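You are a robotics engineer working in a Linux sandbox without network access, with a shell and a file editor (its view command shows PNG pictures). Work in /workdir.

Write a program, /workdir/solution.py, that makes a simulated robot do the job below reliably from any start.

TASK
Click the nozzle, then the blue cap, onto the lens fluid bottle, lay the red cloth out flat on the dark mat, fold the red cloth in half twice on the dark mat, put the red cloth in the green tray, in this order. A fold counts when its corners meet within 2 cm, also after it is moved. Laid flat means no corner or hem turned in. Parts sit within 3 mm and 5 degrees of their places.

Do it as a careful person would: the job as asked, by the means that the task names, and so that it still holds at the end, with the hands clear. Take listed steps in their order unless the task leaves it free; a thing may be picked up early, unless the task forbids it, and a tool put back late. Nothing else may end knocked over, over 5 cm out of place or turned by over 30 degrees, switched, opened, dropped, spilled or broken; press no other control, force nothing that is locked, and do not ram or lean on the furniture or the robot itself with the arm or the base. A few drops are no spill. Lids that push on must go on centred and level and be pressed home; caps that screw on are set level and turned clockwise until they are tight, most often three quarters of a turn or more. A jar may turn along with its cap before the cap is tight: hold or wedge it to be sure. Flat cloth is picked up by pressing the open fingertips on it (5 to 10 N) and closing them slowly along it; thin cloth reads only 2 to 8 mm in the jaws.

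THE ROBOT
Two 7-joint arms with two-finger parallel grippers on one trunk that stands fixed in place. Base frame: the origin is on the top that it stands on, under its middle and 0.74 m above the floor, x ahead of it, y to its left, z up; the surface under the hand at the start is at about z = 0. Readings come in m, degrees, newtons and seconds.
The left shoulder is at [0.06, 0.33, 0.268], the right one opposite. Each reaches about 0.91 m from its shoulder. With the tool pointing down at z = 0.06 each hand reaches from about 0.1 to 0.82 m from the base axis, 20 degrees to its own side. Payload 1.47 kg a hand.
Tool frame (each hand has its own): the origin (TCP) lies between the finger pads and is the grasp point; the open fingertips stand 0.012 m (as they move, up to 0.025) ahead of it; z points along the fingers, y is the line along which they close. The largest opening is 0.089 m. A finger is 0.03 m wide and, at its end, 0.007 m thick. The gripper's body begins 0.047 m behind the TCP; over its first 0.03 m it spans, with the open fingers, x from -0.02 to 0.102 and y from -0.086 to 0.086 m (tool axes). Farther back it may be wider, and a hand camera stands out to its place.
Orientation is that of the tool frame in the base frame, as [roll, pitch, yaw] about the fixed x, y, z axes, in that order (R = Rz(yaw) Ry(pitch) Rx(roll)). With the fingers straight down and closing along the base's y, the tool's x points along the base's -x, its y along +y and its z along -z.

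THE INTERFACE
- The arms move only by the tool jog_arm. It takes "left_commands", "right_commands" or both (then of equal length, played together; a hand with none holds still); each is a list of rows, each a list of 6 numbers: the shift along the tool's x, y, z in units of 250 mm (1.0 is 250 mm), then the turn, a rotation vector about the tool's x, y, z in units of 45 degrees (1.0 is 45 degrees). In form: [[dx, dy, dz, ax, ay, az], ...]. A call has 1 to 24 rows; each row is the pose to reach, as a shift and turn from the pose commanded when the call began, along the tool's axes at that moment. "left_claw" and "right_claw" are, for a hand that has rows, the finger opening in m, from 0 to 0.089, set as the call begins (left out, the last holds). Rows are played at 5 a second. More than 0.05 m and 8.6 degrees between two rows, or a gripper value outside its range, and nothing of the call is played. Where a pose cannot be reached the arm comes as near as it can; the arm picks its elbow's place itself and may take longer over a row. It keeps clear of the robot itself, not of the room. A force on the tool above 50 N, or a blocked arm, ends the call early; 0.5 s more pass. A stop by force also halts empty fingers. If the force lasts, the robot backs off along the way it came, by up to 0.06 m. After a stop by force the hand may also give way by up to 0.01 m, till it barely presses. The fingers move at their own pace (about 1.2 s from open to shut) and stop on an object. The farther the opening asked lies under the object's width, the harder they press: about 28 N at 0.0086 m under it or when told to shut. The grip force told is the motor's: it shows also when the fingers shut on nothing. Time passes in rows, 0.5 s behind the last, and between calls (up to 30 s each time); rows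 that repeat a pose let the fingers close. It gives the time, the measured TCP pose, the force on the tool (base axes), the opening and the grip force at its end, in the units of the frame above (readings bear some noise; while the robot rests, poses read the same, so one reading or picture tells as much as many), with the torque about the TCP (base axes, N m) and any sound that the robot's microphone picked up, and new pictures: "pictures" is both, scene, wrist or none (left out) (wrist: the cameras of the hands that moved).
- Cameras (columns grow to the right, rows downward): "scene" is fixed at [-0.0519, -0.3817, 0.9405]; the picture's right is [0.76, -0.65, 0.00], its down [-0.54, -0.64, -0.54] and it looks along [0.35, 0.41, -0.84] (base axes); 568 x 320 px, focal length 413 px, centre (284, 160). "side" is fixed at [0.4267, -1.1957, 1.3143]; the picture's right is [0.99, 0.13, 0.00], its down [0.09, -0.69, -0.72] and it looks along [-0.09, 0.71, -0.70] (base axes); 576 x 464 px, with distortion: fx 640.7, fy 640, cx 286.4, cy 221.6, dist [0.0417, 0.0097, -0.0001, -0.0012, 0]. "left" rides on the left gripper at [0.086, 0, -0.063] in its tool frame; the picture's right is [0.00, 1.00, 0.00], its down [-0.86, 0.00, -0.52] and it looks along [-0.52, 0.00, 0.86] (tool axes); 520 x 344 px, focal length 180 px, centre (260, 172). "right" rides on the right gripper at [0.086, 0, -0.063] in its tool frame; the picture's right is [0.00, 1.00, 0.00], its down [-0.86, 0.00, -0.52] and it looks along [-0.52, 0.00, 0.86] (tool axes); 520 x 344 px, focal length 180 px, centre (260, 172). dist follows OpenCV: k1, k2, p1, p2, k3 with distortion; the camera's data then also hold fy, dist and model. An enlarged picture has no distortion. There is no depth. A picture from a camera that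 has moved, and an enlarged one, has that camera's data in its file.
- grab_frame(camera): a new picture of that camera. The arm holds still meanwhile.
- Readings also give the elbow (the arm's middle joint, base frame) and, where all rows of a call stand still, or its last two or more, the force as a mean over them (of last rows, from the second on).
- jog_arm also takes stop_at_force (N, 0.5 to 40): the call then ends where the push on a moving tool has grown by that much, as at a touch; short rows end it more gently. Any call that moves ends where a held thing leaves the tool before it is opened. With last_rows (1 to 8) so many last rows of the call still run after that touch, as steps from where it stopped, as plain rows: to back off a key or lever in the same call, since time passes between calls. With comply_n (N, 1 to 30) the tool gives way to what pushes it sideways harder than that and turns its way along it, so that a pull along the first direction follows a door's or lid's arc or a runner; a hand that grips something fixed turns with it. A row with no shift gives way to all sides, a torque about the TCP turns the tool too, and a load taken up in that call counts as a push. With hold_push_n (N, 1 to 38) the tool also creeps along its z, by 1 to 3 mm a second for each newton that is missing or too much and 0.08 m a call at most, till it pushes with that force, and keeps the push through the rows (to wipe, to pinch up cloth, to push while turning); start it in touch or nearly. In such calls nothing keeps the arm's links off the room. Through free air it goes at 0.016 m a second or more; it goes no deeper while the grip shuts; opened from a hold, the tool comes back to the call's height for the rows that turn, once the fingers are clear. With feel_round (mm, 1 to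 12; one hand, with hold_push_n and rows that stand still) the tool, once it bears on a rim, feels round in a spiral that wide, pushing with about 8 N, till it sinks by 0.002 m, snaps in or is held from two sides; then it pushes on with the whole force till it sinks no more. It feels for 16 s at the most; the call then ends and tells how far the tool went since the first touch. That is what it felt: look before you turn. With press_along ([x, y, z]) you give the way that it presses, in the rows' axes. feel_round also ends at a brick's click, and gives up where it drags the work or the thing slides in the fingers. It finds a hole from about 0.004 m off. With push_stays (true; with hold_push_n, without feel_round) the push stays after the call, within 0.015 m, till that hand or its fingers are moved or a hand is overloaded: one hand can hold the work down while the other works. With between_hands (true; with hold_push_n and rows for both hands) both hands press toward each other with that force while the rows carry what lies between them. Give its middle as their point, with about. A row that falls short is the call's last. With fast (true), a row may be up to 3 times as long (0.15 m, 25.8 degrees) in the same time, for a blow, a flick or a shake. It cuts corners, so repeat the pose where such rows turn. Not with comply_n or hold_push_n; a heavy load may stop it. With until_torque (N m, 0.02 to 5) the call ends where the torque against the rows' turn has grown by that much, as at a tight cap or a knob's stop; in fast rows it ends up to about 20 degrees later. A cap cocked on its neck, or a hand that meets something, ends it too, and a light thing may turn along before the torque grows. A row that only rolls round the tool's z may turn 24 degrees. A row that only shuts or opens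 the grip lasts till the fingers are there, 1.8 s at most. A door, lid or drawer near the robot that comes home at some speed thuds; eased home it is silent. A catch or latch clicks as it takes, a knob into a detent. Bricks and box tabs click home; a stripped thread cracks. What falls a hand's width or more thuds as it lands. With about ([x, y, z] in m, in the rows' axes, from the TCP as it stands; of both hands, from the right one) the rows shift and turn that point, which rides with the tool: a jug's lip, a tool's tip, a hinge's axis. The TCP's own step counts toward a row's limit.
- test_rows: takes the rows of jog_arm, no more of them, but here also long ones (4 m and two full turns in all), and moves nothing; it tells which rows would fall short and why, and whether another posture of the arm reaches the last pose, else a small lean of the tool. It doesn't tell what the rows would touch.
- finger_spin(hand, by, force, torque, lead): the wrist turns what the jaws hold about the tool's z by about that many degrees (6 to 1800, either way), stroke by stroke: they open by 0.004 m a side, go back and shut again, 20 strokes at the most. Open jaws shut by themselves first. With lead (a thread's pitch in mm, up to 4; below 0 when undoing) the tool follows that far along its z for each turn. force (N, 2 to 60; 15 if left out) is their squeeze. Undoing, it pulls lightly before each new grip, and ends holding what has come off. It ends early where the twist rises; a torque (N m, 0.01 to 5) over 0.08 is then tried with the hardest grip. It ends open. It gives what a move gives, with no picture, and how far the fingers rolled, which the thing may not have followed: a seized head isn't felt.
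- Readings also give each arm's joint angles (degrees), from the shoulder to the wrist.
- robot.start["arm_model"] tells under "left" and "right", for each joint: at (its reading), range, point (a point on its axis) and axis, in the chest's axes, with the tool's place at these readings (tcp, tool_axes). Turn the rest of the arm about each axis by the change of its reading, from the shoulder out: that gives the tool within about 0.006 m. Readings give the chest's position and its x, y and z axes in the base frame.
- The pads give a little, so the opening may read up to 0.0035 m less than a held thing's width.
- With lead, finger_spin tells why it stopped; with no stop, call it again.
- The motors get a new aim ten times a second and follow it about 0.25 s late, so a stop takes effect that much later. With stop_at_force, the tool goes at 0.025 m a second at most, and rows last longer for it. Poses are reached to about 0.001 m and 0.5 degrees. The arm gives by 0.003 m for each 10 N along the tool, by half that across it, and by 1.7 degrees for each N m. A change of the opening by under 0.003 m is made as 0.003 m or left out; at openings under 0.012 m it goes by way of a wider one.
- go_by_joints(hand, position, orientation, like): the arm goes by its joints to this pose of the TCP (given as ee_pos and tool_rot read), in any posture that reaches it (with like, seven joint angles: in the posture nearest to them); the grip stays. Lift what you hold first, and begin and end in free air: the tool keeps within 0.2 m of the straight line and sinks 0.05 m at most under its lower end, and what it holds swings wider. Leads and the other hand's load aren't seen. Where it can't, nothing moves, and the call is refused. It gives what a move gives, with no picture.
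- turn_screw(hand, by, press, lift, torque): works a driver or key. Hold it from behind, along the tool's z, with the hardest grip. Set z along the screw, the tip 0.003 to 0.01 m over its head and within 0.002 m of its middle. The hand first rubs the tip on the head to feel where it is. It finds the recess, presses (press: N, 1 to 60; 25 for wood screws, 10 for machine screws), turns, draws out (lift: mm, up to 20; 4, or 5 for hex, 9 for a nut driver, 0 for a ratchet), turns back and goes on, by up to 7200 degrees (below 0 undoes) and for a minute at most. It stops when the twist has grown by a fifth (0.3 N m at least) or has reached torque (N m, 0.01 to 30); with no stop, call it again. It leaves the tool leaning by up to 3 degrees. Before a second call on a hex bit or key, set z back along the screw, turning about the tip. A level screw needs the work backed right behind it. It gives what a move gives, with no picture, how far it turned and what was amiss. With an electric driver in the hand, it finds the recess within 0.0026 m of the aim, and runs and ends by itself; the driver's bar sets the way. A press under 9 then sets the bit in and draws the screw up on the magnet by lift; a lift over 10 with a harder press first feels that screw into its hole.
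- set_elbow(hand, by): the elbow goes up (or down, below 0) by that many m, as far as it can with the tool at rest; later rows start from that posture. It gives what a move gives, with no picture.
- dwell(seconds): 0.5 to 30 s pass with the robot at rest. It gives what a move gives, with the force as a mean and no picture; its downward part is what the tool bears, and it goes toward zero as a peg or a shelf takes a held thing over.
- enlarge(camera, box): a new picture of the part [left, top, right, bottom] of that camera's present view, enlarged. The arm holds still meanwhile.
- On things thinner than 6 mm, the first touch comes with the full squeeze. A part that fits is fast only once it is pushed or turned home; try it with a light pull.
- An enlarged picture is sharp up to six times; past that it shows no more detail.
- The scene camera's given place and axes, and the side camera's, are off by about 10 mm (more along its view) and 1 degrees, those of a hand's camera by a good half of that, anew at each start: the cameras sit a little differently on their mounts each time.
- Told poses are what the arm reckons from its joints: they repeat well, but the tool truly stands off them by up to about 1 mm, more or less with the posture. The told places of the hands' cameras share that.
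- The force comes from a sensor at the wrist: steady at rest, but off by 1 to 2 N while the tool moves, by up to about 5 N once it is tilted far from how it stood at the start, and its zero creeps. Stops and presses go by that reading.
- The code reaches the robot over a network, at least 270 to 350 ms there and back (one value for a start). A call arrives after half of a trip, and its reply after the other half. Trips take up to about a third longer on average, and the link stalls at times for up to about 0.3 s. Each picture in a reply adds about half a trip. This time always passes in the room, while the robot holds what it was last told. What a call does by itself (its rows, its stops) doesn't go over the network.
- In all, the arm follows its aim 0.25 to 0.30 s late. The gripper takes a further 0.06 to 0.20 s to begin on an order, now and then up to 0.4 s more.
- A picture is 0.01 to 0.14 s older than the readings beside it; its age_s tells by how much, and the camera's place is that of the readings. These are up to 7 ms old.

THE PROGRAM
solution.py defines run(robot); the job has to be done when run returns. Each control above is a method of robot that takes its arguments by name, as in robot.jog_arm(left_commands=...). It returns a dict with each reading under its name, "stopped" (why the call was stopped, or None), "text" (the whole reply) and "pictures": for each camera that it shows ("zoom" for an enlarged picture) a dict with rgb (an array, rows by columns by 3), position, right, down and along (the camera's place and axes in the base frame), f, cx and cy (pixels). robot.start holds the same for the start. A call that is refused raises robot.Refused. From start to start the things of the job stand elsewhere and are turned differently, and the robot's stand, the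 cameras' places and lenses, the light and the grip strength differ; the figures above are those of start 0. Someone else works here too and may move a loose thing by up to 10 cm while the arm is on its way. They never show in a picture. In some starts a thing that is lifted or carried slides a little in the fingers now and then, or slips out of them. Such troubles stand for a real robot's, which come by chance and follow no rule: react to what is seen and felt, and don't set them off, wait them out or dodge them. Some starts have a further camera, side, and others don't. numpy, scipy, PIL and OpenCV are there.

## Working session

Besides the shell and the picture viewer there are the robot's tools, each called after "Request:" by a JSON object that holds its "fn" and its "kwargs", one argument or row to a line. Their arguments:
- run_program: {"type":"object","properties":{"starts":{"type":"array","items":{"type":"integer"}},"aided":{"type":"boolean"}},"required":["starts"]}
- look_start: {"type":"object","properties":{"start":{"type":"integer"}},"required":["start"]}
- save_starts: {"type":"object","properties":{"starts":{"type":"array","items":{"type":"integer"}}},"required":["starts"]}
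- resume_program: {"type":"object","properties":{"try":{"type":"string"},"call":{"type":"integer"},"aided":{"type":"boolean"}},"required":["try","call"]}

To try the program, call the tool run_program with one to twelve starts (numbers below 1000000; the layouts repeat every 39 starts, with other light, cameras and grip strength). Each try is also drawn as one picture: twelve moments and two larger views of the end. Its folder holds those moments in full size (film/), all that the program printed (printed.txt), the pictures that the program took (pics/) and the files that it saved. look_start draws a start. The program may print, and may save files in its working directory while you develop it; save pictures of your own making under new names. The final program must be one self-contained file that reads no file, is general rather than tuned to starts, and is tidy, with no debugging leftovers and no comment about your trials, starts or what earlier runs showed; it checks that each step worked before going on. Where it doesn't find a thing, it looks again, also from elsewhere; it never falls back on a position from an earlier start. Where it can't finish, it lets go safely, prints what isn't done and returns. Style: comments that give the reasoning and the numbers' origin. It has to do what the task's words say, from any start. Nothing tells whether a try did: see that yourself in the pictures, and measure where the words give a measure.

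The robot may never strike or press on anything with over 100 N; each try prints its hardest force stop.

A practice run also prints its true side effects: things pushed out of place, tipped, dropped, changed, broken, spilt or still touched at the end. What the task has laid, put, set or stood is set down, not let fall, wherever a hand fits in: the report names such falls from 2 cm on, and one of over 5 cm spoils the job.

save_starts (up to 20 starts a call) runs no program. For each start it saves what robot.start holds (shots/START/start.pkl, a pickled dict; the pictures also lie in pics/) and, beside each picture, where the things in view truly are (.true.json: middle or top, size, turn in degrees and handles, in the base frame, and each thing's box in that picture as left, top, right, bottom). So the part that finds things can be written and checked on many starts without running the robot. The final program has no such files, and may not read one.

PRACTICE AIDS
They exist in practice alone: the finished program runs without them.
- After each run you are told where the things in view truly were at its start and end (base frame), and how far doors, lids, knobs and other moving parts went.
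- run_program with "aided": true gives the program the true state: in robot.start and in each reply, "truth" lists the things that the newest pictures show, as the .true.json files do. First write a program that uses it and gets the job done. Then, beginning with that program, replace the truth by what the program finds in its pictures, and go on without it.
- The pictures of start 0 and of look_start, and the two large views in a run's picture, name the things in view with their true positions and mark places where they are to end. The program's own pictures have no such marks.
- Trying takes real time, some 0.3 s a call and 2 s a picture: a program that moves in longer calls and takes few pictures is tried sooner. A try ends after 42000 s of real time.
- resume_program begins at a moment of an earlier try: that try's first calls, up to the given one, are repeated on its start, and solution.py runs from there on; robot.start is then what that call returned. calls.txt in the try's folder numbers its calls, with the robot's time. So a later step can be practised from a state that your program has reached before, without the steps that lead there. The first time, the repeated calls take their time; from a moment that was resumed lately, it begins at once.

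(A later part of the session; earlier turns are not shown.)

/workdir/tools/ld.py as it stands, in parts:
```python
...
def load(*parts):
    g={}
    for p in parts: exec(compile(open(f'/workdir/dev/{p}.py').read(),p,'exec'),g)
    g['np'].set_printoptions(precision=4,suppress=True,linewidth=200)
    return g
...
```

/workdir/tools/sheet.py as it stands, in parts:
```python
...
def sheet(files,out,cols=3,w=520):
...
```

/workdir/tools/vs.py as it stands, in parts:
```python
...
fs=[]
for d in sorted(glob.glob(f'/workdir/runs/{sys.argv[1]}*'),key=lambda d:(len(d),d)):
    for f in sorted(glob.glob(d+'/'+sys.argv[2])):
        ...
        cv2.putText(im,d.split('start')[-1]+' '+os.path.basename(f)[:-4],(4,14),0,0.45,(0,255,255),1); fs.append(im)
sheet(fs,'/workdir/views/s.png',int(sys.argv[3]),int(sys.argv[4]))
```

Request:
{"fn": "run_program", "kwargs": {
  "starts": [1,2,3,4,6,7,9,16,19,21,30,35],
  "aided": true
}}

```text
start 1: the program ran to its end; ended at 265 s after 117 calls; force stops 0; side effects: none; picture: runs/011_start1/film.png
truly, at the start (base frame, m): lens fluid bottle middle [0.261, -0.082, 0.037], turned -107.0 degrees; white dropper nozzle middle [0.107, 0.08, 0.014], turned 165.0 degrees; blue dropper cap middle [0.266, -0.152, 0.01], turned 27.0 degrees; red cloth middle [0.202, -0.256, 0.014], its own corners [[0.13, -0.196, 0.002], [0.093, -0.235, 0.001], [0.185, -0.386, 0.001], [0.312, -0.322, 0.001]], 29% lying open; dark mat top [0.355, 0.23, 0.0], turned 90.0 degrees; cloth tray top [0.499, -0.165, 0.004], turned -78.0 degrees; green tray middle [0.499, -0.165, 0.011], turned -78.0 degrees; pegged wooden platter middle [0.255, -0.57, 0.019], turned -90.0 degrees
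truly, at the end (base frame, m): lens fluid bottle middle [0.261, -0.082, 0.037], turned -107.0 degrees; white dropper nozzle middle [0.107, 0.08, 0.014], turned 165.0 degrees; blue dropper cap middle [0.266, -0.152, 0.01], turned 27.0 degrees; red cloth middle [0.398, 0.163, 0.005], its own corners [[0.451, 0.29, 0.02], [0.308, 0.308, 0.001], [0.347, 0.026, 0.001], [0.461, 0.012, 0.009]], 62% lying open; dark mat top [0.355, 0.23, 0.0], turned 90.0 degrees; cloth tray top [0.499, -0.165, 0.004], turned -78.0 degrees; green tray middle [0.499, -0.165, 0.011], turned -78.0 degrees; pegged wooden platter middle [0.255, -0.57, 0.019], turned -90.0 degrees

start 2: the program ran to its end; ended at 194 s after 91 calls; force stops 0; side effects: none; picture: runs/011_start2/film.png
truly, at the start (base frame, m): lens fluid bottle middle [0.338, -0.168, 0.037], turned -85.0 degrees; white dropper nozzle middle [0.229, -0.148, 0.014], turned 170.0 degrees; blue dropper cap middle [0.201, -0.196, 0.01], turned -138.0 degrees; red cloth middle [0.278, -0.351, 0.017], its own corners [[0.198, -0.278, 0.005], [0.236, -0.343, 0.001], [0.272, -0.481, 0.001], [0.382, -0.324, 0.003]], 29% lying open; dark mat top [0.405, 0.13, 0.0], turned 90.0 degrees; cloth tray top [0.564, -0.263, 0.004], turned -82.0 degrees; green tray middle [0.564, -0.263, 0.011], turned -82.0 degrees; pegged wooden platter middle [0.305, -0.67, 0.019], turned -90.0 degrees; window handle middle [0.779, -0.594, 0.537], turned to 0.0 degrees (shut 0.0, open 90.0)
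truly, at the end (base frame, m): lens fluid bottle middle [0.338, -0.168, 0.037], turned -85.0 degrees; white dropper nozzle middle [0.229, -0.148, 0.014], turned 170.0 degrees; blue dropper cap middle [0.201, -0.196, 0.01], turned -138.0 degrees; red cloth middle [0.367, -0.066, 0.01], its own corners [[0.216, -0.043, 0.003], [0.306, -0.099, 0.001], [0.549, -0.119, 0.017], [0.362, -0.047, 0.001]], 38% lying open; dark mat top [0.405, 0.13, 0.0], turned 90.0 degrees; cloth tray top [0.564, -0.263, 0.004], turned -82.0 degrees; green tray middle [0.564, -0.263, 0.011], turned -82.0 degrees
truly, parts that move: window handle turns from 0 (shut) to 90 (open) degrees: 0 at the start, 0 to 0 on the way, 0 at the end

start 3: the program ran to its end; ended at 216 s after 107 calls; force stops 0; side effects: none; picture: runs/011_start3/film.png
truly, at the start (base frame, m): lens fluid bottle middle [0.364, -0.093, 0.037], turned 169.0 degrees; white dropper nozzle middle [0.146, -0.059, 0.014], turned 163.0 degrees; blue dropper cap middle [0.216, -0.139, 0.01], turned -54.0 degrees; red cloth middle [0.258, -0.297, 0.015], its own corners [[0.187, -0.221, 0.002], [0.149, -0.289, 0.017], [0.249, -0.437, 0.001], [0.346, -0.272, 0.001]], 31% lying open; dark mat top [0.405, 0.18, 0.0], turned 90.0 degrees; cloth tray top [0.601, -0.198, 0.004], turned -91.0 degrees; green tray middle [0.601, -0.198, 0.011], turned -91.0 degrees; pegged wooden platter middle [0.305, -0.62, 0.019], turned -90.0 degrees
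truly, at the end (base frame, m): lens fluid bottle middle [0.364, -0.093, 0.037], turned 169.0 degrees; white dropper nozzle middle [0.146, -0.059, 0.014], turned 163.0 degrees; blue dropper cap middle [0.216, -0.139, 0.01], turned -54.0 degrees; red cloth middle [0.499, 0.087, 0.007], its own corners [[0.473, 0.25, 0.003], [0.412, 0.126, 0.012], [0.497, 0.114, 0.003], [0.398, -0.015, 0.006]], 38% lying open; dark mat top [0.405, 0.18, 0.0], turned 90.0 degrees; cloth tray top [0.601, -0.198, 0.004], turned -91.0 degrees; green tray middle [0.601, -0.198, 0.011], turned -91.0 degrees

start 4: the program ran to its end; ended at 208 s after 99 calls; force stops 0; side effects: none; picture: runs/011_start4/film.png
truly, at the start (base frame, m): lens fluid bottle middle [0.334, -0.086, 0.037], turned -135.0 degrees; white dropper nozzle middle [0.213, -0.155, 0.014], turned 49.0 degrees; blue dropper cap middle [0.15, -0.017, 0.01], turned 162.0 degrees; red cloth middle [0.255, -0.299, 0.017], its own corners [[0.171, -0.231, 0.006], [0.192, -0.301, 0.001], [0.268, -0.43, 0.001], [0.379, -0.32, 0.003]], 28% lying open; dark mat top [0.405, 0.18, 0.0], turned 90.0 degrees; cloth tray top [0.546, -0.214, 0.004], turned -85.0 degrees; green tray middle [0.546, -0.214, 0.011], turned -85.0 degrees; pegged wooden platter middle [0.305, -0.62, 0.019], turned -90.0 degrees; nylon glide ring middle [0.12, -0.545, 0.006], turned 90.0 degrees
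truly, at the end (base frame, m): lens fluid bottle middle [0.334, -0.086, 0.037], turned -135.0 degrees; white dropper nozzle middle [0.213, -0.155, 0.014], turned 49.0 degrees; blue dropper cap middle [0.15, -0.017, 0.01], turned 162.0 degrees; red cloth middle [0.472, 0.105, 0.004], its own corners [[0.522, 0.242, 0.018], [0.336, 0.169, 0.029], [0.418, -0.095, 0.003], [0.431, 0.106, 0.001]], 64% lying open; dark mat top [0.405, 0.18, 0.0], turned 90.0 degrees; cloth tray top [0.546, -0.214, 0.004], turned -85.0 degrees; green tray middle [0.546, -0.214, 0.011], turned -85.0 degrees

start 6: the program ran to its end; ended at 266 s after 120 calls; force stops 0; side effects: none; picture: runs/011_start6/film.png
truly, at the start (base frame, m): lens fluid bottle middle [0.087, -0.083, 0.037], turned -135.0 degrees; white dropper nozzle middle [0.427, -0.238, 0.014], turned -159.0 degrees; blue dropper cap middle [0.332, -0.188, 0.01], turned -167.0 degrees; red cloth middle [0.278, -0.404, 0.015], its own corners [[0.204, -0.356, 0.004], [0.234, -0.415, 0.001], [0.267, -0.542, 0.002], [0.395, -0.456, 0.001]], 29% lying open; dark mat top [0.405, 0.08, 0.0], turned 90.0 degrees; cloth tray top [0.594, -0.203, 0.004], turned -88.0 degrees; green tray middle [0.594, -0.203, 0.011], turned -88.0 degrees
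truly, at the end (base frame, m): lens fluid bottle middle [0.087, -0.083, 0.037], turned -135.0 degrees; white dropper nozzle middle [0.427, -0.238, 0.014], turned -159.0 degrees; blue dropper cap middle [0.332, -0.188, 0.01], turned -167.0 degrees; red cloth middle [0.395, 0.297, 0.011], its own corners [[0.511, 0.339, 0.011], [0.332, 0.266, 0.003], [0.332, 0.315, 0.003], [0.4, 0.241, 0.014]], 31% lying open; dark mat top [0.405, 0.08, 0.0], turned 90.0 degrees; cloth tray top [0.635, -0.224, 0.004], turned -90.0 degrees; green tray middle [0.635, -0.224, 0.011], turned -90.0 degrees

start 7: the program ran to its end; ended at 224 s after 103 calls; force stops 0; side effects: none; picture: runs/011_start7/film.png
truly, at the start (base frame, m): lens fluid bottle middle [0.282, -0.086, 0.037], turned -90.0 degrees; white dropper nozzle middle [0.219, -0.109, 0.014], turned 65.0 degrees; blue dropper cap middle [0.157, -0.174, 0.01], turned -83.0 degrees; red cloth middle [0.253, -0.299, 0.016], its own corners [[0.167, -0.235, 0.01], [0.219, -0.281, 0.001], [0.233, -0.427, 0.001], [0.378, -0.292, 0.001]], 31% lying open; dark mat top [0.355, 0.18, 0.0], turned 90.0 degrees; cloth tray top [0.527, -0.219, 0.004], turned -115.0 degrees; pegged wooden platter middle [0.255, -0.62, 0.019], turned -90.0 degrees; green tray middle [0.527, -0.219, 0.011], turned -115.0 degrees
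truly, at the end (base frame, m): lens fluid bottle middle [0.283, -0.089, 0.037], turned -82.0 degrees; white dropper nozzle middle [0.219, -0.109, 0.014], turned 65.0 degrees; blue dropper cap middle [0.157, -0.174, 0.01], turned -83.0 degrees; red cloth middle [0.332, 0.115, 0.011], its own corners [[0.39, 0.096, 0.001], [0.352, 0.019, 0.001], [0.282, 0.061, 0.004], [0.359, 0.307, 0.007]], 35% lying open; dark mat top [0.355, 0.18, 0.0], turned 90.0 degrees; cloth tray top [0.55, -0.222, 0.004], turned -119.0 degrees; green tray middle [0.55, -0.222, 0.011], turned -119.0 degrees

start 9: the program ran to its end; ended at 234 s after 109 calls; force stops 0; side effects: none; picture: runs/011_start9/film.png
truly, at the start (base frame, m): lens fluid bottle middle [0.299, -0.079, 0.037], turned 71.0 degrees; white dropper nozzle middle [0.197, -0.188, 0.014], turned -138.0 degrees; blue dropper cap middle [0.156, -0.074, 0.01], turned 0.0 degrees; red cloth middle [0.264, -0.3, 0.014], its own corners [[0.196, -0.225, 0.005], [0.151, -0.284, 0.02], [0.261, -0.441, 0.001], [0.383, -0.36, 0.001]], 32% lying open; dark mat top [0.405, 0.18, 0.0], turned 90.0 degrees; cloth tray top [0.584, -0.097, 0.004], turned -70.0 degrees; green tray middle [0.584, -0.097, 0.011], turned -70.0 degrees; pegged wooden platter middle [0.305, -0.62, 0.019], turned -90.0 degrees; window handle middle [0.779, -0.544, 0.537], turned to 0.0 degrees (shut 0.0, open 90.0)
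truly, at the end (base frame, m): lens fluid bottle middle [0.299, -0.079, 0.037], turned 71.0 degrees; white dropper nozzle middle [0.197, -0.188, 0.014], turned -138.0 degrees; blue dropper cap middle [0.156, -0.074, 0.01], turned 0.0 degrees; red cloth middle [0.457, 0.181, 0.003], its own corners [[0.499, 0.336, 0.013], [0.314, 0.309, 0.004], [0.342, 0.023, 0.001], [0.497, 0.085, 0.002]], 73% lying open; dark mat top [0.405, 0.18, 0.0], turned 90.0 degrees; cloth tray top [0.584, -0.097, 0.004], turned -70.0 degrees; green tray middle [0.584, -0.097, 0.011], turned -70.0 degrees
truly, parts that move: window handle turns from 0 (shut) to 90 (open) degrees: 0 at the start, 0 to 0 on the way, 0 at the end

start 16: the program ran to its end; ended at 147 s after 77 calls; force stops 0; side effects: none; picture: runs/011_start16/film.png
truly, at the start (base frame, m): lens fluid bottle middle [0.319, -0.033, 0.037], turned 82.0 degrees; white dropper nozzle middle [0.147, 0.013, 0.014], turned 63.0 degrees; blue dropper cap middle [0.145, -0.074, 0.01], turned -27.0 degrees; red cloth middle [0.266, -0.246, 0.015], its own corners [[0.185, -0.185, 0.005], [0.142, -0.219, 0.001], [0.256, -0.378, 0.001], [0.39, -0.297, 0.002]], 33% lying open; dark mat top [0.405, 0.23, 0.0], turned 90.0 degrees; cloth tray top [0.571, -0.143, 0.004], turned -63.0 degrees; green tray middle [0.571, -0.143, 0.011], turned -63.0 degrees; pegged wooden platter middle [0.305, -0.57, 0.019], turned -90.0 degrees
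truly, at the end (base frame, m): lens fluid bottle middle [0.319, -0.033, 0.037], turned 82.0 degrees; white dropper nozzle middle [0.147, 0.013, 0.014], turned 63.0 degrees; blue dropper cap middle [0.145, -0.074, 0.01], turned -27.0 degrees; red cloth middle [0.384, 0.156, 0.013], its own corners [[0.372, 0.304, 0.002], [0.281, 0.227, 0.001], [0.321, -0.009, 0.001], [0.415, 0.184, 0.003]], 43% lying open; dark mat top [0.405, 0.23, 0.0], turned 90.0 degrees; cloth tray top [0.571, -0.143, 0.004], turned -63.0 degrees; green tray middle [0.571, -0.143, 0.011], turned -63.0 degrees; pegged wooden platter middle [0.305, -0.57, 0.019], turned -90.0 degrees; nylon glide ring middle [0.12, -0.495, 0.006], turned 90.0 degrees

start 19: the program ran to its end; ended at 172 s after 88 calls; force stops 0; side effects: none; picture: runs/011_start19/film.png
truly, at the start (base frame, m): lens fluid bottle middle [0.21, -0.084, 0.037], turned 160.0 degrees; white dropper nozzle middle [0.317, -0.089, 0.014], turned 106.0 degrees; blue dropper cap middle [0.065, -0.077, 0.01], turned 168.0 degrees; red cloth middle [0.282, -0.295, 0.016], its own corners [[0.199, -0.232, 0.001], [0.243, -0.3, 0.003], [0.268, -0.424, 0.001], [0.416, -0.324, 0.001]], 31% lying open; dark mat top [0.405, 0.18, 0.0], turned 90.0 degrees; cloth tray top [0.569, -0.175, 0.004], turned -67.0 degrees; pegged wooden platter middle [0.305, -0.62, 0.019], turned -90.0 degrees; window handle middle [0.779, -0.543, 0.537], turned to 0.0 degrees (shut 0.0, open 90.0); green tray middle [0.569, -0.175, 0.011], turned -67.0 degrees
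truly, at the end (base frame, m): lens fluid bottle middle [0.21, -0.084, 0.037], turned 160.0 degrees; white dropper nozzle middle [0.317, -0.089, 0.014], turned 106.0 degrees; blue dropper cap middle [0.065, -0.077, 0.01], turned 168.0 degrees; red cloth middle [0.409, 0.127, 0.012], its own corners [[0.388, 0.242, 0.001], [0.383, 0.267, 0.002], [0.315, -0.009, 0.001], [0.44, 0.044, 0.001]], 35% lying open; dark mat top [0.405, 0.18, 0.0], turned 90.0 degrees; cloth tray top [0.569, -0.175, 0.004], turned -67.0 degrees; green tray middle [0.569, -0.175, 0.011], turned -67.0 degrees
truly, parts that move: window handle turns from 0 (shut) to 90 (open) degrees: 0 at the start, 0 to 0 on the way, 0 at the end

start 21: the program crashed; ended at 128 s after 73 calls; force stops 0; side effects: none; picture: runs/011_start21/film.png
truly, at the start (base frame, m): lens fluid bottle middle [0.028, -0.099, 0.037], turned -138.0 degrees; white dropper nozzle middle [0.317, -0.109, 0.014], turned -106.0 degrees; blue dropper cap middle [0.2, -0.09, 0.01], turned 28.0 degrees; red cloth middle [0.266, -0.307, 0.017], its own corners [[0.186, -0.239, 0.006], [0.224, -0.316, 0.001], [0.254, -0.434, 0.001], [0.366, -0.292, 0.001]], 30% lying open; dark mat top [0.405, 0.18, 0.0], turned 90.0 degrees; cloth tray top [0.546, -0.159, 0.004], turned -110.0 degrees; pegged wooden platter middle [0.305, -0.62, 0.019], turned -90.0 degrees; green tray middle [0.546, -0.159, 0.011], turned -110.0 degrees; nylon glide ring middle [0.12, -0.545, 0.006], turned 90.0 degrees
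truly, at the end (base frame, m): lens fluid bottle middle [0.028, -0.099, 0.037], turned -138.0 degrees; white dropper nozzle middle [0.317, -0.109, 0.014], turned -106.0 degrees; blue dropper cap middle [0.2, -0.09, 0.01], turned 28.0 degrees; red cloth middle [0.295, -0.322, 0.015], its own corners [[0.241, -0.235, 0.052], [0.218, -0.315, 0.001], [0.26, -0.447, 0.001], [0.425, -0.349, 0.001]], 37% lying open; dark mat top [0.405, 0.18, 0.0], turned 90.0 degrees; cloth tray top [0.546, -0.159, 0.004], turned -110.0 degrees; green tray middle [0.546, -0.159, 0.011], turned -110.0 degrees
Traceback (most recent call last):
  File "solution.py", line 683, in run
    flatten(a,S,room,5)
    ~~~~~~~^^^^^^^^^^^^
  File "solution.py", line 680, in flatten
    return look(a,S,'left',S.C,f'{n}')
  File "solution.py", line 572, in look
    z=zoom(a,h,pic,at_height(sh.line,0.002),S.m[h]); sh=find_cloth(z,sh.middle,0.26)
                             ^^^^^^^
AttributeError: 'NoneType' object has no attribute 'line'

start 30: the program ran to its end; ended at 255 s after 115 calls; force stops 0; side effects: none; picture: runs/011_start30/film.png
truly, at the start (base frame, m): lens fluid bottle middle [0.123, -0.231, 0.037], turned -6.0 degrees; white dropper nozzle middle [0.243, -0.155, 0.014], turned 179.0 degrees; blue dropper cap middle [0.093, -0.019, 0.01], turned 173.0 degrees; red cloth middle [0.27, -0.357, 0.017], its own corners [[0.2, -0.29, 0.006], [0.227, -0.347, 0.001], [0.264, -0.483, 0.001], [0.262, -0.361, 0.033]], 22% lying open; dark mat top [0.405, 0.13, 0.0], turned 90.0 degrees; cloth tray top [0.446, -0.148, 0.004], turned -100.0 degrees; green tray middle [0.446, -0.148, 0.011], turned -100.0 degrees; pegged wooden platter middle [0.305, -0.67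, 0.019], turned -90.0 degrees
truly, at the end (base frame, m): lens fluid bottle middle [0.123, -0.231, 0.037], turned -6.0 degrees; white dropper nozzle middle [0.243, -0.155, 0.014], turned 179.0 degrees; blue dropper cap middle [0.093, -0.019, 0.01], turned 173.0 degrees; red cloth middle [0.496, 0.137, 0.005], its own corners [[0.557, 0.348, 0.002], [0.404, 0.105, 0.004], [0.534, -0.058, 0.036], [0.403, 0.144, 0.001]], 48% lying open; dark mat top [0.405, 0.13, 0.0], turned 90.0 degrees; cloth tray top [0.469, -0.15, 0.004], turned -104.0 degrees; green tray middle [0.469, -0.15, 0.011], turned -104.0 degrees

start 35: the program ran to its end; ended at 239 s after 110 calls; force stops 0; side effects: none; picture: runs/011_start35/film.png
truly, at the start (base frame, m): lens fluid bottle middle [0.37, -0.113, 0.037], turned -103.0 degrees; white dropper nozzle middle [0.28, -0.042, 0.014], turned -37.0 degrees; blue dropper cap middle [0.242, -0.115, 0.01], turned -2.0 degrees; red cloth middle [0.271, -0.26, 0.018], its own corners [[0.191, -0.195, 0.001], [0.169, -0.27, 0.001], [0.256, -0.396, 0.001], [0.376, -0.234, 0.001]], 31% lying open; dark mat top [0.405, 0.23, 0.0], turned 90.0 degrees; cloth tray top [0.572, -0.104, 0.004], turned -72.0 degrees; green tray middle [0.572, -0.104, 0.011], turned -72.0 degrees; pegged wooden platter middle [0.305, -0.57, 0.019], turned -90.0 degrees
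truly, at the end (base frame, m): lens fluid bottle middle [0.37, -0.113, 0.037], turned -103.0 degrees; white dropper nozzle middle [0.338, -0.041, 0.014], turned -33.0 degrees; blue dropper cap middle [0.242, -0.115, 0.01], turned -2.0 degrees; red cloth middle [0.386, 0.014, 0.012], its own corners [[0.301, 0.009, 0.009], [0.338, -0.061, 0.013], [0.495, -0.03, 0.024], [0.329, -0.043, 0.02]], 34% lying open; dark mat top [0.405, 0.23, 0.0], turned 90.0 degrees; cloth tray top [0.573, -0.105, 0.004], turned -72.0 degrees; green tray middle [0.573, -0.105, 0.011], turned -72.0 degrees; pegged wooden platter middle [0.305, -0.57, 0.019], turned -90.0 degrees; nylon glide ring middle [0.12, -0.495, 0.006], turned 90.0 degrees
```

```bash
cd /workdir; cat > tools/grid.py <<'E'
import sys,glob,cv2,os,numpy as np
# grid.py run pattern width [starts] : one row per start
rows=[]; w=int(sys.argv[3]); only=sys.argv[4].split(',') if len(sys.argv)>4 else None
for d in sorted(glob.glob(f'/workdir/runs/{sys.argv[1]}*'),key=lambda d:(len(d),d)):
    s=d.split('start')[-1]
    if only and s not in only: continue
    r=[]
    for f in sorted(glob.glob(d+'/'+sys.argv[2])):
        im=cv2.imread(f); im=cv2.resize(im,(w,w*im.shape[0]//im.shape[1]),interpolation=cv2.INTER_AREA)
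        cv2.putText(im,s+' '+os.path.basename(f)[2:-4],(4,14),0,0.45,(0,255,255),1); r.append(im)
    if r:
        h=max(x.shape[0] for x in r); rows.append(np.hstack([np.pad(x,((0,h-x.shape[0]),(0,0),(0,0))) for x in r]))
W=max(r.shape[1] for r in rows)
cv2.imwrite('/workdir/views/s.png',np.vstack([np.pad(r,((0,0),(0,W-r.shape[1]),(0,0))) for r in rows]))
E
python3 tools/grid.py 011 'v_*' 260 1,2,3,4,6,9; for s in 1 2 3 4 6 9 ; do echo == $s; grep -E "^(PARAM|PINCH|TAUT)" runs/011_start$s/log.txt | sed 's/op .* true/true/; s/np.float64//g'| cut -c1-120; done
```

```text
== 1
PARAM 0.04 9
PINCH right true 3 ang 100 z0 0.0251 (0.0012, 28.3) (0.0012, 27.1) None
PINCH left true 1 ang 94 z0 0.0258 (0.0029, 2.7) (0.0019, 27.9) None
PINCH right true None ang 75 z0 0.0251 (0.0089, 28.0) (0.0031, 27.9) None
TAUT 0.296 [-0.4 -2.1  0.2] [('left', 0.0019, 1, (0.055)), ('right', 0.0031, 3, (0.014))]
PINCH left true 1 ang 75 z0 0.0266 (0.0017, 28.0) (0.0017, 28.0) None
PINCH right true 2 ang 88 z0 0.0249 (0.0019, 27.4) (0.0019, 27.9) None
TAUT 0.206 [-0.4 -2.2  0.3] [('left', 0.0017, 1, (0.044)), ('right', 0.0019, 2, (0.029))]
PINCH left true None ang 95 z0 0.0364 (0.0019, 27.8) (0.0019, 28.6) None
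PINCH right true 2 ang 103 z0 0.0253 (0.0041, 4.1) (0.0019, 27.5) None
TAUT 0.306 [-0.3 -2.   0.2] [('left', 0.0019, 0, (0.027)), ('right', 0.0019, 2, (0.034))]
PINCH left true 0 ang 97 z0 0.0262 (0.0019, 28.4) (0.0019, 27.5) None
PINCH right true 3 ang 89 z0 0.0249 (0.0017, 28.4) (0.0017, 27.9) None
TAUT 0.245 [-0.6 -3.   0.4] [('left', 0.0019, 0, (0.027)), ('right', 0.0017, 3, (0.029))]
== 2
PARAM 0.028 9
PINCH right true 3 ang 89 z0 0.0270 (0.0, 0.0) (0.0, 0.0) None
PINCH right true 3 ang 79 z0 0.0268 (0.0, 22.4) (0.0, 23.5) None
PINCH right true 3 ang 79 z0 0.0272 (0.0004, 0.1) (0.0004, 0.0) None
PINCH right true 2 ang 98 z0 0.0271 (0.0021, 9.4) (0.0021, 9.5) (0.0021, 8.8)
PINCH left true 0 ang 79 z0 0.0266 (0.0011, 4.1) (0.0011, 3.2) (0.0011, 3.4)
PINCH right true 2 ang 85 z0 0.0263 (0.0021, 28.1) (0.0021, 28.1) None
TAUT 0.415 [0.  0.4 0.1] [('left', 0.0, 3, (0.405)), ('right', 0.0021, 2, (0.022))]
== 3
PARAM 0.028 5
PINCH right true 3 ang 97 z0 0.0275 (0.0011, 28.1) (0.0011, 28.1) None
PINCH left true None ang 88 z0 0.0365 (0.0, 22.2) (0.0, 22.5) None
PINCH right true None ang 124 z0 0.0275 (0.003, 8.7) (0.003, 8.1) (0.003, 8.1)
PINCH left true None ang 124 z0 0.0269 (0.0072, 25.8) (0.0019, 11.1) (0.0019, 11.6)
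PINCH right true None ang 124 z0 0.0275 (0.0027, 8.9) (0.0027, 9.0) (0.0027, 9.4)
TAUT 0.150 [ 1.2 -3.3  0.2] [('left', 0.0023, 0, (0.095)), ('right', 0.003, 2, (0.084))]
PINCH left true None ang 83 z0 0.0269 (0.0019, 6.5) (0.0019, 6.2) (0.0019, 6.0)
PINCH right true 3 ang 72 z0 0.0268 (0.0, 22.9) (0.0, 22.7) None
PINCH left true None ang 90 z0 0.0271 (0.0057, 17.1) (0.0023, 8.2) (0.0023, 8.4)
PINCH right true 3 ang 74 z0 0.0269 (0.0, 22.5) (0.0, 22.7) None
== 4
PARAM 0.028 5
PINCH right true 2 ang 101 z0 0.0273 (0.0021, 28.0) (0.0021, 27.9) None
PINCH left true 0 ang 93 z0 0.0272 (0.0025, 10.2) (0.0021, 9.8) (0.0021, 9.9)
PINCH right true None ang 143 z0 0.0266 (0.0, 21.8) (0.0, 21.6) None
PINCH left true 0 ang 85 z0 0.0272 (0.0029, 4.9) (0.0025, 4.2) (0.0025, 4.0)
PINCH left true 0 ang 109 z0 0.0267 (0.0072, 17.8) (0.0036, 9.0) (0.0036, 8.6)
PINCH left true 0 ang 87 z0 0.0274 (0.0032, 27.6) (0.0029, 28.0) None
PINCH right true None ang 166 z0 0.0286 (0.0015, 28.1) (0.0015, 27.8) None
TAUT 0.260 [-0.4 -1.7 -0.1] [('left', 0.0032, 0, (0.02)), ('right', 0.0015, 2, (0.127))]
== 6
PARAM 0.028 5
PINCH right true 2 ang 99 z0 0.0266 (0.008, 24.7) (0.002, 8.7) (0.002, 8.6)
PINCH left true 0 ang 84 z0 0.0267 (0.002, 28.1) (0.002, 28.0) None
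PINCH right true 2 ang 84 z0 0.0256 (0.002, 28.5) (0.002, 28.4) None
TAUT 0.379 [ 0.  -1.6 -0.4] [('left', 0.002, 0, (0.029)), ('right', 0.002, 2, (0.031))]
PINCH left true 0 ang 39 z0 0.0270 (0.0036, 3.1) (0.002, 28.4) None
PINCH right true 1 ang 95 z0 0.0267 (0.0012, 28.1) (0.0012, 27.6) None
TAUT 0.231 [-0.1 -0.8 -0.5] [('left', 0.002, 0, (0.036)), ('right', 0.0008, 1, (0.032))]
PINCH left true None ang 104 z0 0.0271 (0.002, 6.3) (0.002, 6.5) (0.002, 6.0)
PINCH right true 2 ang 84 z0 0.0256 (0.002, 28.6) (0.002, 28.0) None
TAUT 0.393 [-0.2 -0.4 -0.2] [('left', 0.002, 0, (0.009)), ('right', 0.002, 2, (0.024))]
PINCH left true 0 ang 74 z0 0.0272 (0.002, 27.9) (0.002, 27.9) None
PINCH right true None ang 135 z0 0.0261 (0.0008, 0.7) (0.0008, 0.0) (0.0008, 0.0)
TAUT 0.415 [-0.1  0.2 -0.3] [('left', 0.002, 0, (0.037)), ('right', 0.0008, 3, (0.427))]
== 9
PARAM 0.04 9
PINCH right true 3 ang 95 z0 0.0254 (0.0, 21.2) (0.0, 21.4) None
PINCH right true 3 ang 75 z0 0.0263 (0.0015, 27.9) (0.0015, 27.8) None
PINCH left true 1 ang 89 z0 0.0263 (0.0025, 6.7) (0.0025, 6.6) (0.0025, 6.3)
PINCH right true None ang 96 z0 0.0252 (0.0025, 27.9) (0.0025, 27.4) None
TAUT 0.296 [-0.3 -1.9  0. ] [('left', 0.002, 1, (0.038)), ('right', 0.0025, 3, (0.042))]
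PINCH left true 1 ang 127 z0 0.0262 (0.0045, 4.2) (0.0025, 28.0) None
PINCH right true 2 ang 93 z0 0.0249 (0.002, 28.3) (0.002, 28.1) None
TAUT 0.193 [ 0.6 -3.8  0. ] [('left', 0.0025, 1, (0.03)), ('right', 0.002, 2, (0.027))]
PINCH left true 0 ang 84 z0 0.0254 (0.002, 28.2) (0.002, 27.8) None
PINCH right true 3 ang 100 z0 0.0256 (0.0025, 5.7) (0.002, 5.1) (0.002, 5.6)
TAUT 0.221 [ 0.1 -1.4  0.1] [('left', 0.002, 0, (0.032)), ('right', 0.002, 3, (0.042))]
```

View /workdir/views/s.png

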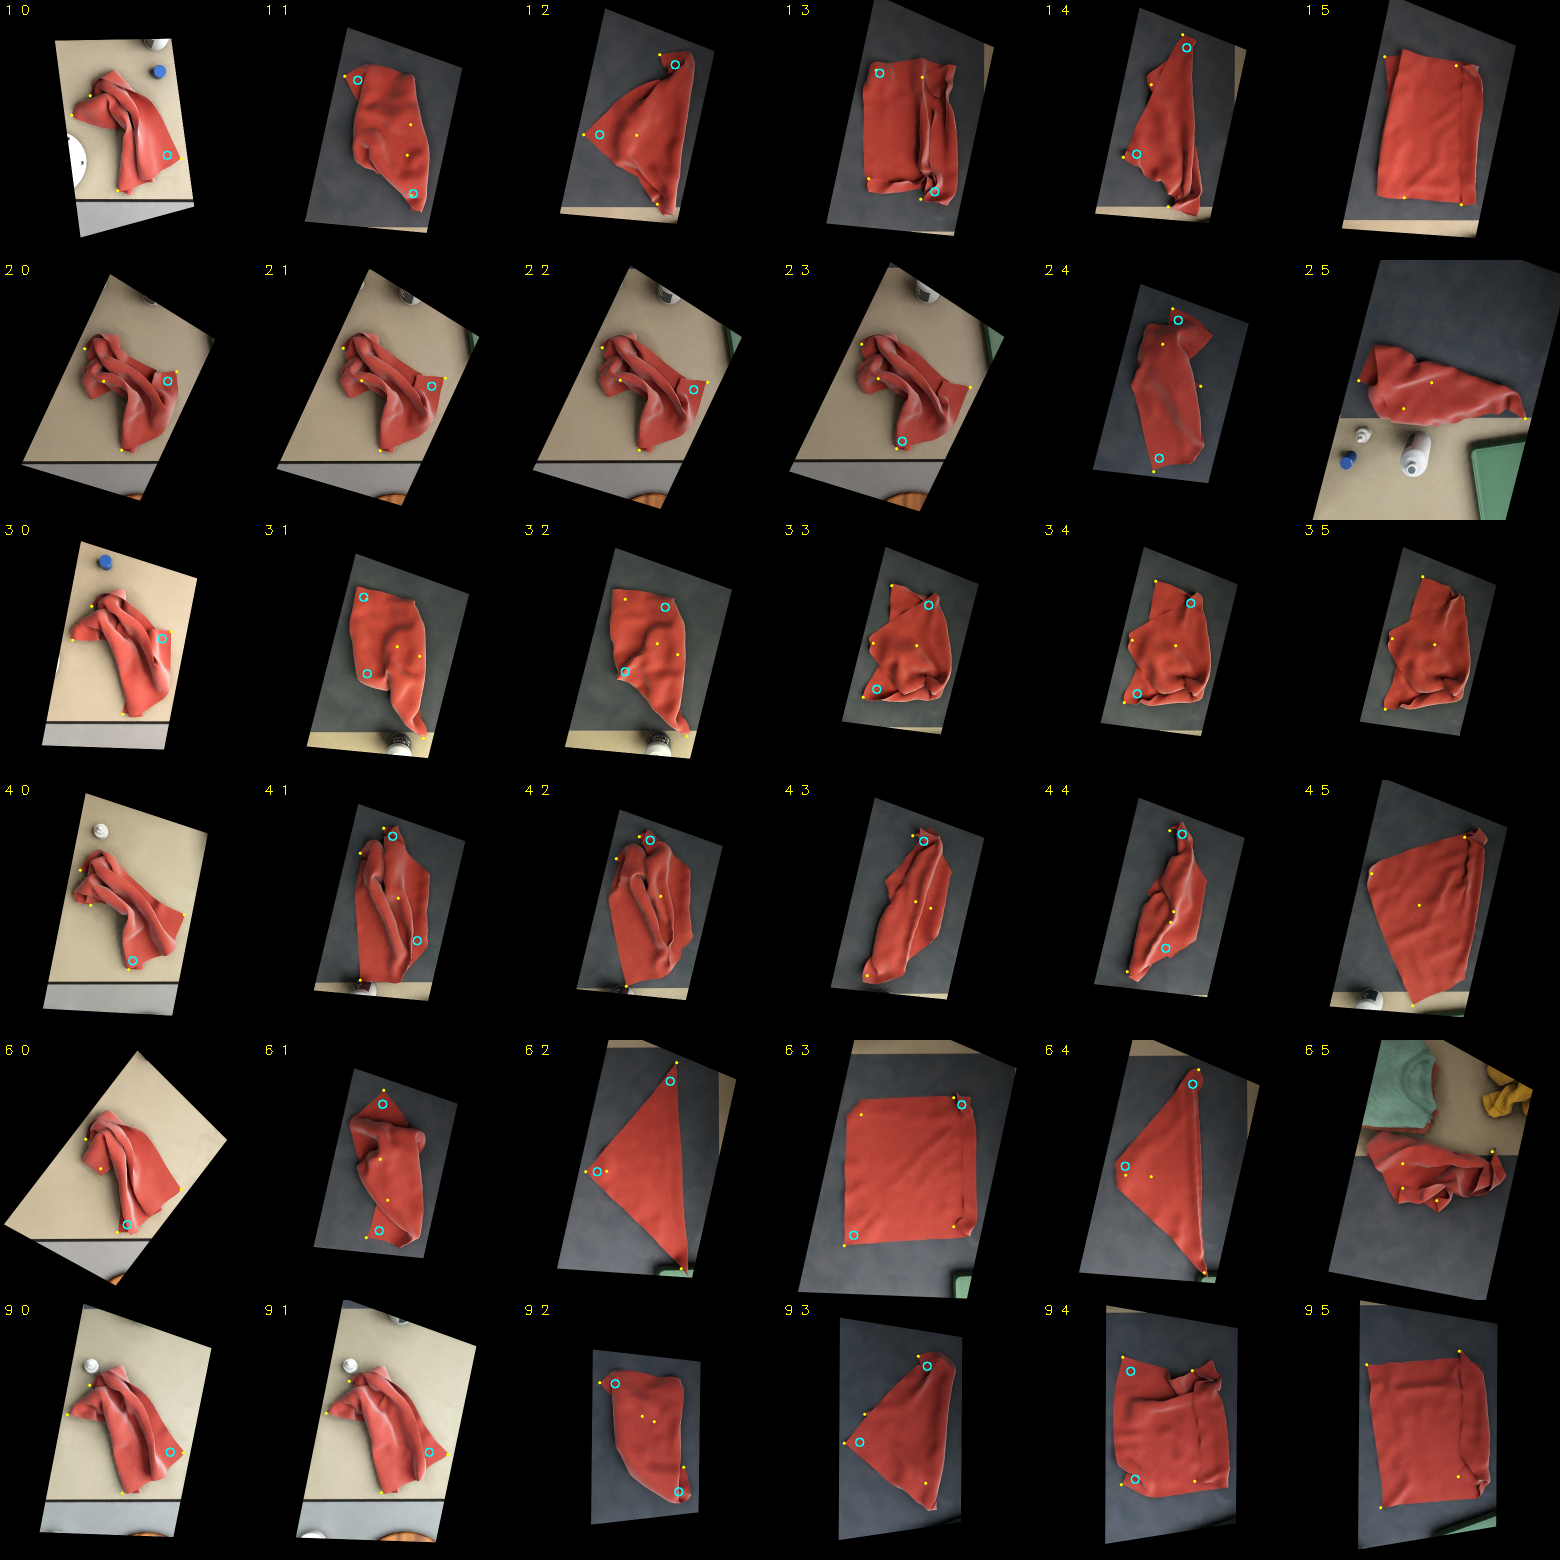

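```bash
cd /workdir; python3 - <<'E'
import pickle,glob,numpy as np,cv2,sys
sys.path.insert(0,'tools'); from sheet import sheet
ds=[]
for d in glob.glob('runs/011*'):
    for e in pickle.load(open(d+'/data.pkl','rb')):
        C=np.array(e['truth']['own_corners']); ds.append([np.linalg.norm(C-np.roll(C,1,0),axis=1).max(),max(np.linalg.norm(C[0]-C[2]),np.linalg.norm(C[1]-C[3]))])
ds=np.array(ds); print(np.sort(ds[:,0])[-12:],np.sort(ds[:,1])[-6:])
ims=[]
for s,k in ((6,3),(9,5),(1,5),(9,4),(6,2),(1,3)):
    im=pickle.load(open(f'runs/011_start{s}/data.pkl','rb'))[k]['pic']['rgb'][:,:,::-1]; print(im.shape)
    g=np.clip((im.astype(float)-0)*1.3,0,255).astype(np.uint8); ims.append(g)
sheet(ims,'views/s.png',3,560)
E
for s in 7 16 19 21 30 35; do echo == $s; grep -E "^(PARAM|PINCH|TAUT)" runs/011_start$s/log.txt | sed 's/op .* true/true/; s/np.float64//g'| cut -c1-120; done
```

```text
[0.27340263 0.27542513 0.27766166 0.28400176 0.28425517 0.28468404
 0.28479466 0.28668798 0.28716198 0.28738302 0.28738824 0.29104811] [0.36905555 0.38529988 0.39989249 0.40704545 0.40806985 0.41333884]
(344, 520, 3)
(344, 520, 3)
(344, 520, 3)
(344, 520, 3)
(344, 520, 3)
(344, 520, 3)
== 7
PARAM 0.04 5
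PINCH right true 2 ang 93 z0 0.0261 (0.0023, 28.6) (0.0023, 27.6) None
PINCH left true 0 ang 85 z0 0.0350 (0.0016, 28.1) (0.0016, 27.9) None
PINCH right true 2 ang 114 z0 0.0263 (0.0021, 27.8) (0.0021, 28.2) None
TAUT 0.259 [ 0.5 -3.1 -0.3] [('left', 0.0016, 0, (0.091)), ('right', 0.0021, 2, (0.027))]
PINCH left true 0 ang 49 z0 0.0264 (0.0047, 28.1) (0.0047, 27.8) None
PINCH right true 3 ang 94 z0 0.0256 (0.0005, 0.0) (0.0005, 0.1) (0.0005, 0.0)
TAUT 0.415 [ 0.  -0.5  0.2] [('left', 0.0047, 0, (0.049)), ('right', 0.0005, 1, (0.421))]
PINCH left true 3 ang 79 z0 0.0256 (0.0016, 27.3) (0.0016, 27.8) None
PINCH left true 3 ang 60 z0 0.0264 (0.0021, 27.6) (0.0021, 27.6) None
== 16
PARAM 0.028 9
PINCH right true 3 ang 94 z0 0.0264 (0.0, 22.8) (0.0, 22.8) None
PINCH right true 3 ang 73 z0 0.0266 (0.0, 23.0) (0.0, 22.6) None
PINCH right true 3 ang 79 z0 0.0268 (0.0, 22.8) (0.0, 22.5) None
PINCH right true 3 ang 80 z0 0.0264 (0.0, 22.7) (0.0, 22.9) None
PINCH right true 2 ang 107 z0 0.0271 (0.0019, 27.9) (0.0019, 27.7) None
== 19
PARAM 0.028 9
PINCH right true 3 ang 91 z0 0.0265 (0.0, 22.4) (0.0, 22.9) None
PINCH right true 3 ang 73 z0 0.0267 (0.0, 22.6) (0.0, 22.9) None
PINCH right true 2 ang 102 z0 0.0272 (0.0019, 8.7) (0.0019, 8.5) (0.0019, 8.9)
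PINCH left true 1 ang 127 z0 0.0271 (0.0043, 3.3) (0.0, 20.3) None
PINCH right true 2 ang 86 z0 0.0268 (0.0019, 27.9) (0.0019, 28.1) None
PINCH left true 1 ang 80 z0 0.0272 (0.0, 23.0) (0.0, 23.3) None
PINCH right true 2 ang 62 z0 0.0265 (0.0019, 27.8) (0.0019, 27.6) None
== 21
PARAM 0.028 5
PINCH right true 3 ang 95 z0 0.0275 (0.0, 22.8) (0.0, 22.7) None
PINCH right true 3 ang 94 z0 0.0268 (0.0, 23.2) (0.0, 22.3) None
PINCH right true 3 ang 79 z0 0.0267 (0.0, 22.8) (0.0, 22.8) None
PINCH right true 3 ang 84 z0 0.0267 (0.0, 22.3) (0.0, 22.4) None
PINCH right true 3 ang 77 z0 0.0271 (0.0, 22.4) (0.0, 22.9) None
== 30
PARAM 0.028 9
PINCH right true None ang 100 z0 0.0279 (0.0023, 2.0) (0.0016, 28.0) None
PINCH left true None ang 93 z0 0.0271 (0.0, 22.9) (0.0, 22.9) None
PINCH right true 2 ang 98 z0 0.0261 (0.002, 28.2) (0.002, 28.2) None
PINCH left true None ang 89 z0 0.0277 (0.0043, 2.3) (0.002, 28.1) None
PINCH right true 2 ang 89 z0 0.0269 (0.0039, 8.5) (0.0035, 8.0) (0.0035, 8.6)
TAUT 0.176 [-0.6 -4.9  0.3] [('left', 0.002, 0, (0.109)), ('right', 0.0016, 3, (0.127))]
PINCH left true 0 ang 128 z0 0.0274 (0.0031, 5.0) (0.0016, 27.7) None
PINCH right true 2 ang 77 z0 0.0264 (0.0016, 27.7) (0.0016, 28.4) None
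TAUT 0.274 [ 0.2 -0.8  0.1] [('left', 0.0016, 1, (0.069)), ('right', 0.0016, 2, (0.025))]
PINCH left true 0 ang 84 z0 0.0265 (0.002, 9.0) (0.002, 8.7) (0.002, 8.7)
PINCH right true 2 ang 122 z0 0.0267 (0.0023, 3.4) (0.0023, 3.6) (0.0023, 3.8)
TAUT 0.393 [-0.1 -1.3  0.4] [('left', 0.002, 0, (0.028)), ('right', 0.0023, 2, (0.022))]
== 35
PARAM 0.028 5
PINCH right true 3 ang 96 z0 0.0265 (0.0, 0.1) (0.0, 0.3) None
PINCH right true 2 ang 84 z0 0.0263 (0.002, 28.4) (0.002, 27.6) None
PINCH left true 0 ang 88 z0 0.0264 (0.002, 27.8) (0.002, 28.3) None
PINCH right true 3 ang 20 z0 0.0290 (0.002, 27.8) (0.002, 27.2) None
TAUT 0.183 [-0.2 -1.7 -0.3] [('left', 0.002, 0, (0.025)), ('right', 0.0016, 3, (0.066))]
PINCH left true 0 ang 77 z0 0.0268 (0.002, 27.9) (0.002, 27.8) None
PINCH right true 3 ang 144 z0 0.0271 (0.0072, 17.4) (0.002, 3.6) (0.002, 3.3)
TAUT 0.214 [-0.2 -1.5 -0.1] [('left', 0.002, 0, (0.032)), ('right', 0.002, 3, (0.045))]
PINCH left true 1 ang 94 z0 0.0267 (0.0016, 1.1) (0.0016, 1.3) (0.0016, 1.2)
PINCH right true None ang 72 z0 0.0268 (0.0024, 10.1) (0.002, 9.8) (0.002, 10.2)
TAUT 0.415 [ 0.  -0.3  0. ] [('left', 0.0, 2, (0.444)), ('right', 0.002, 2, (0.037))]
```

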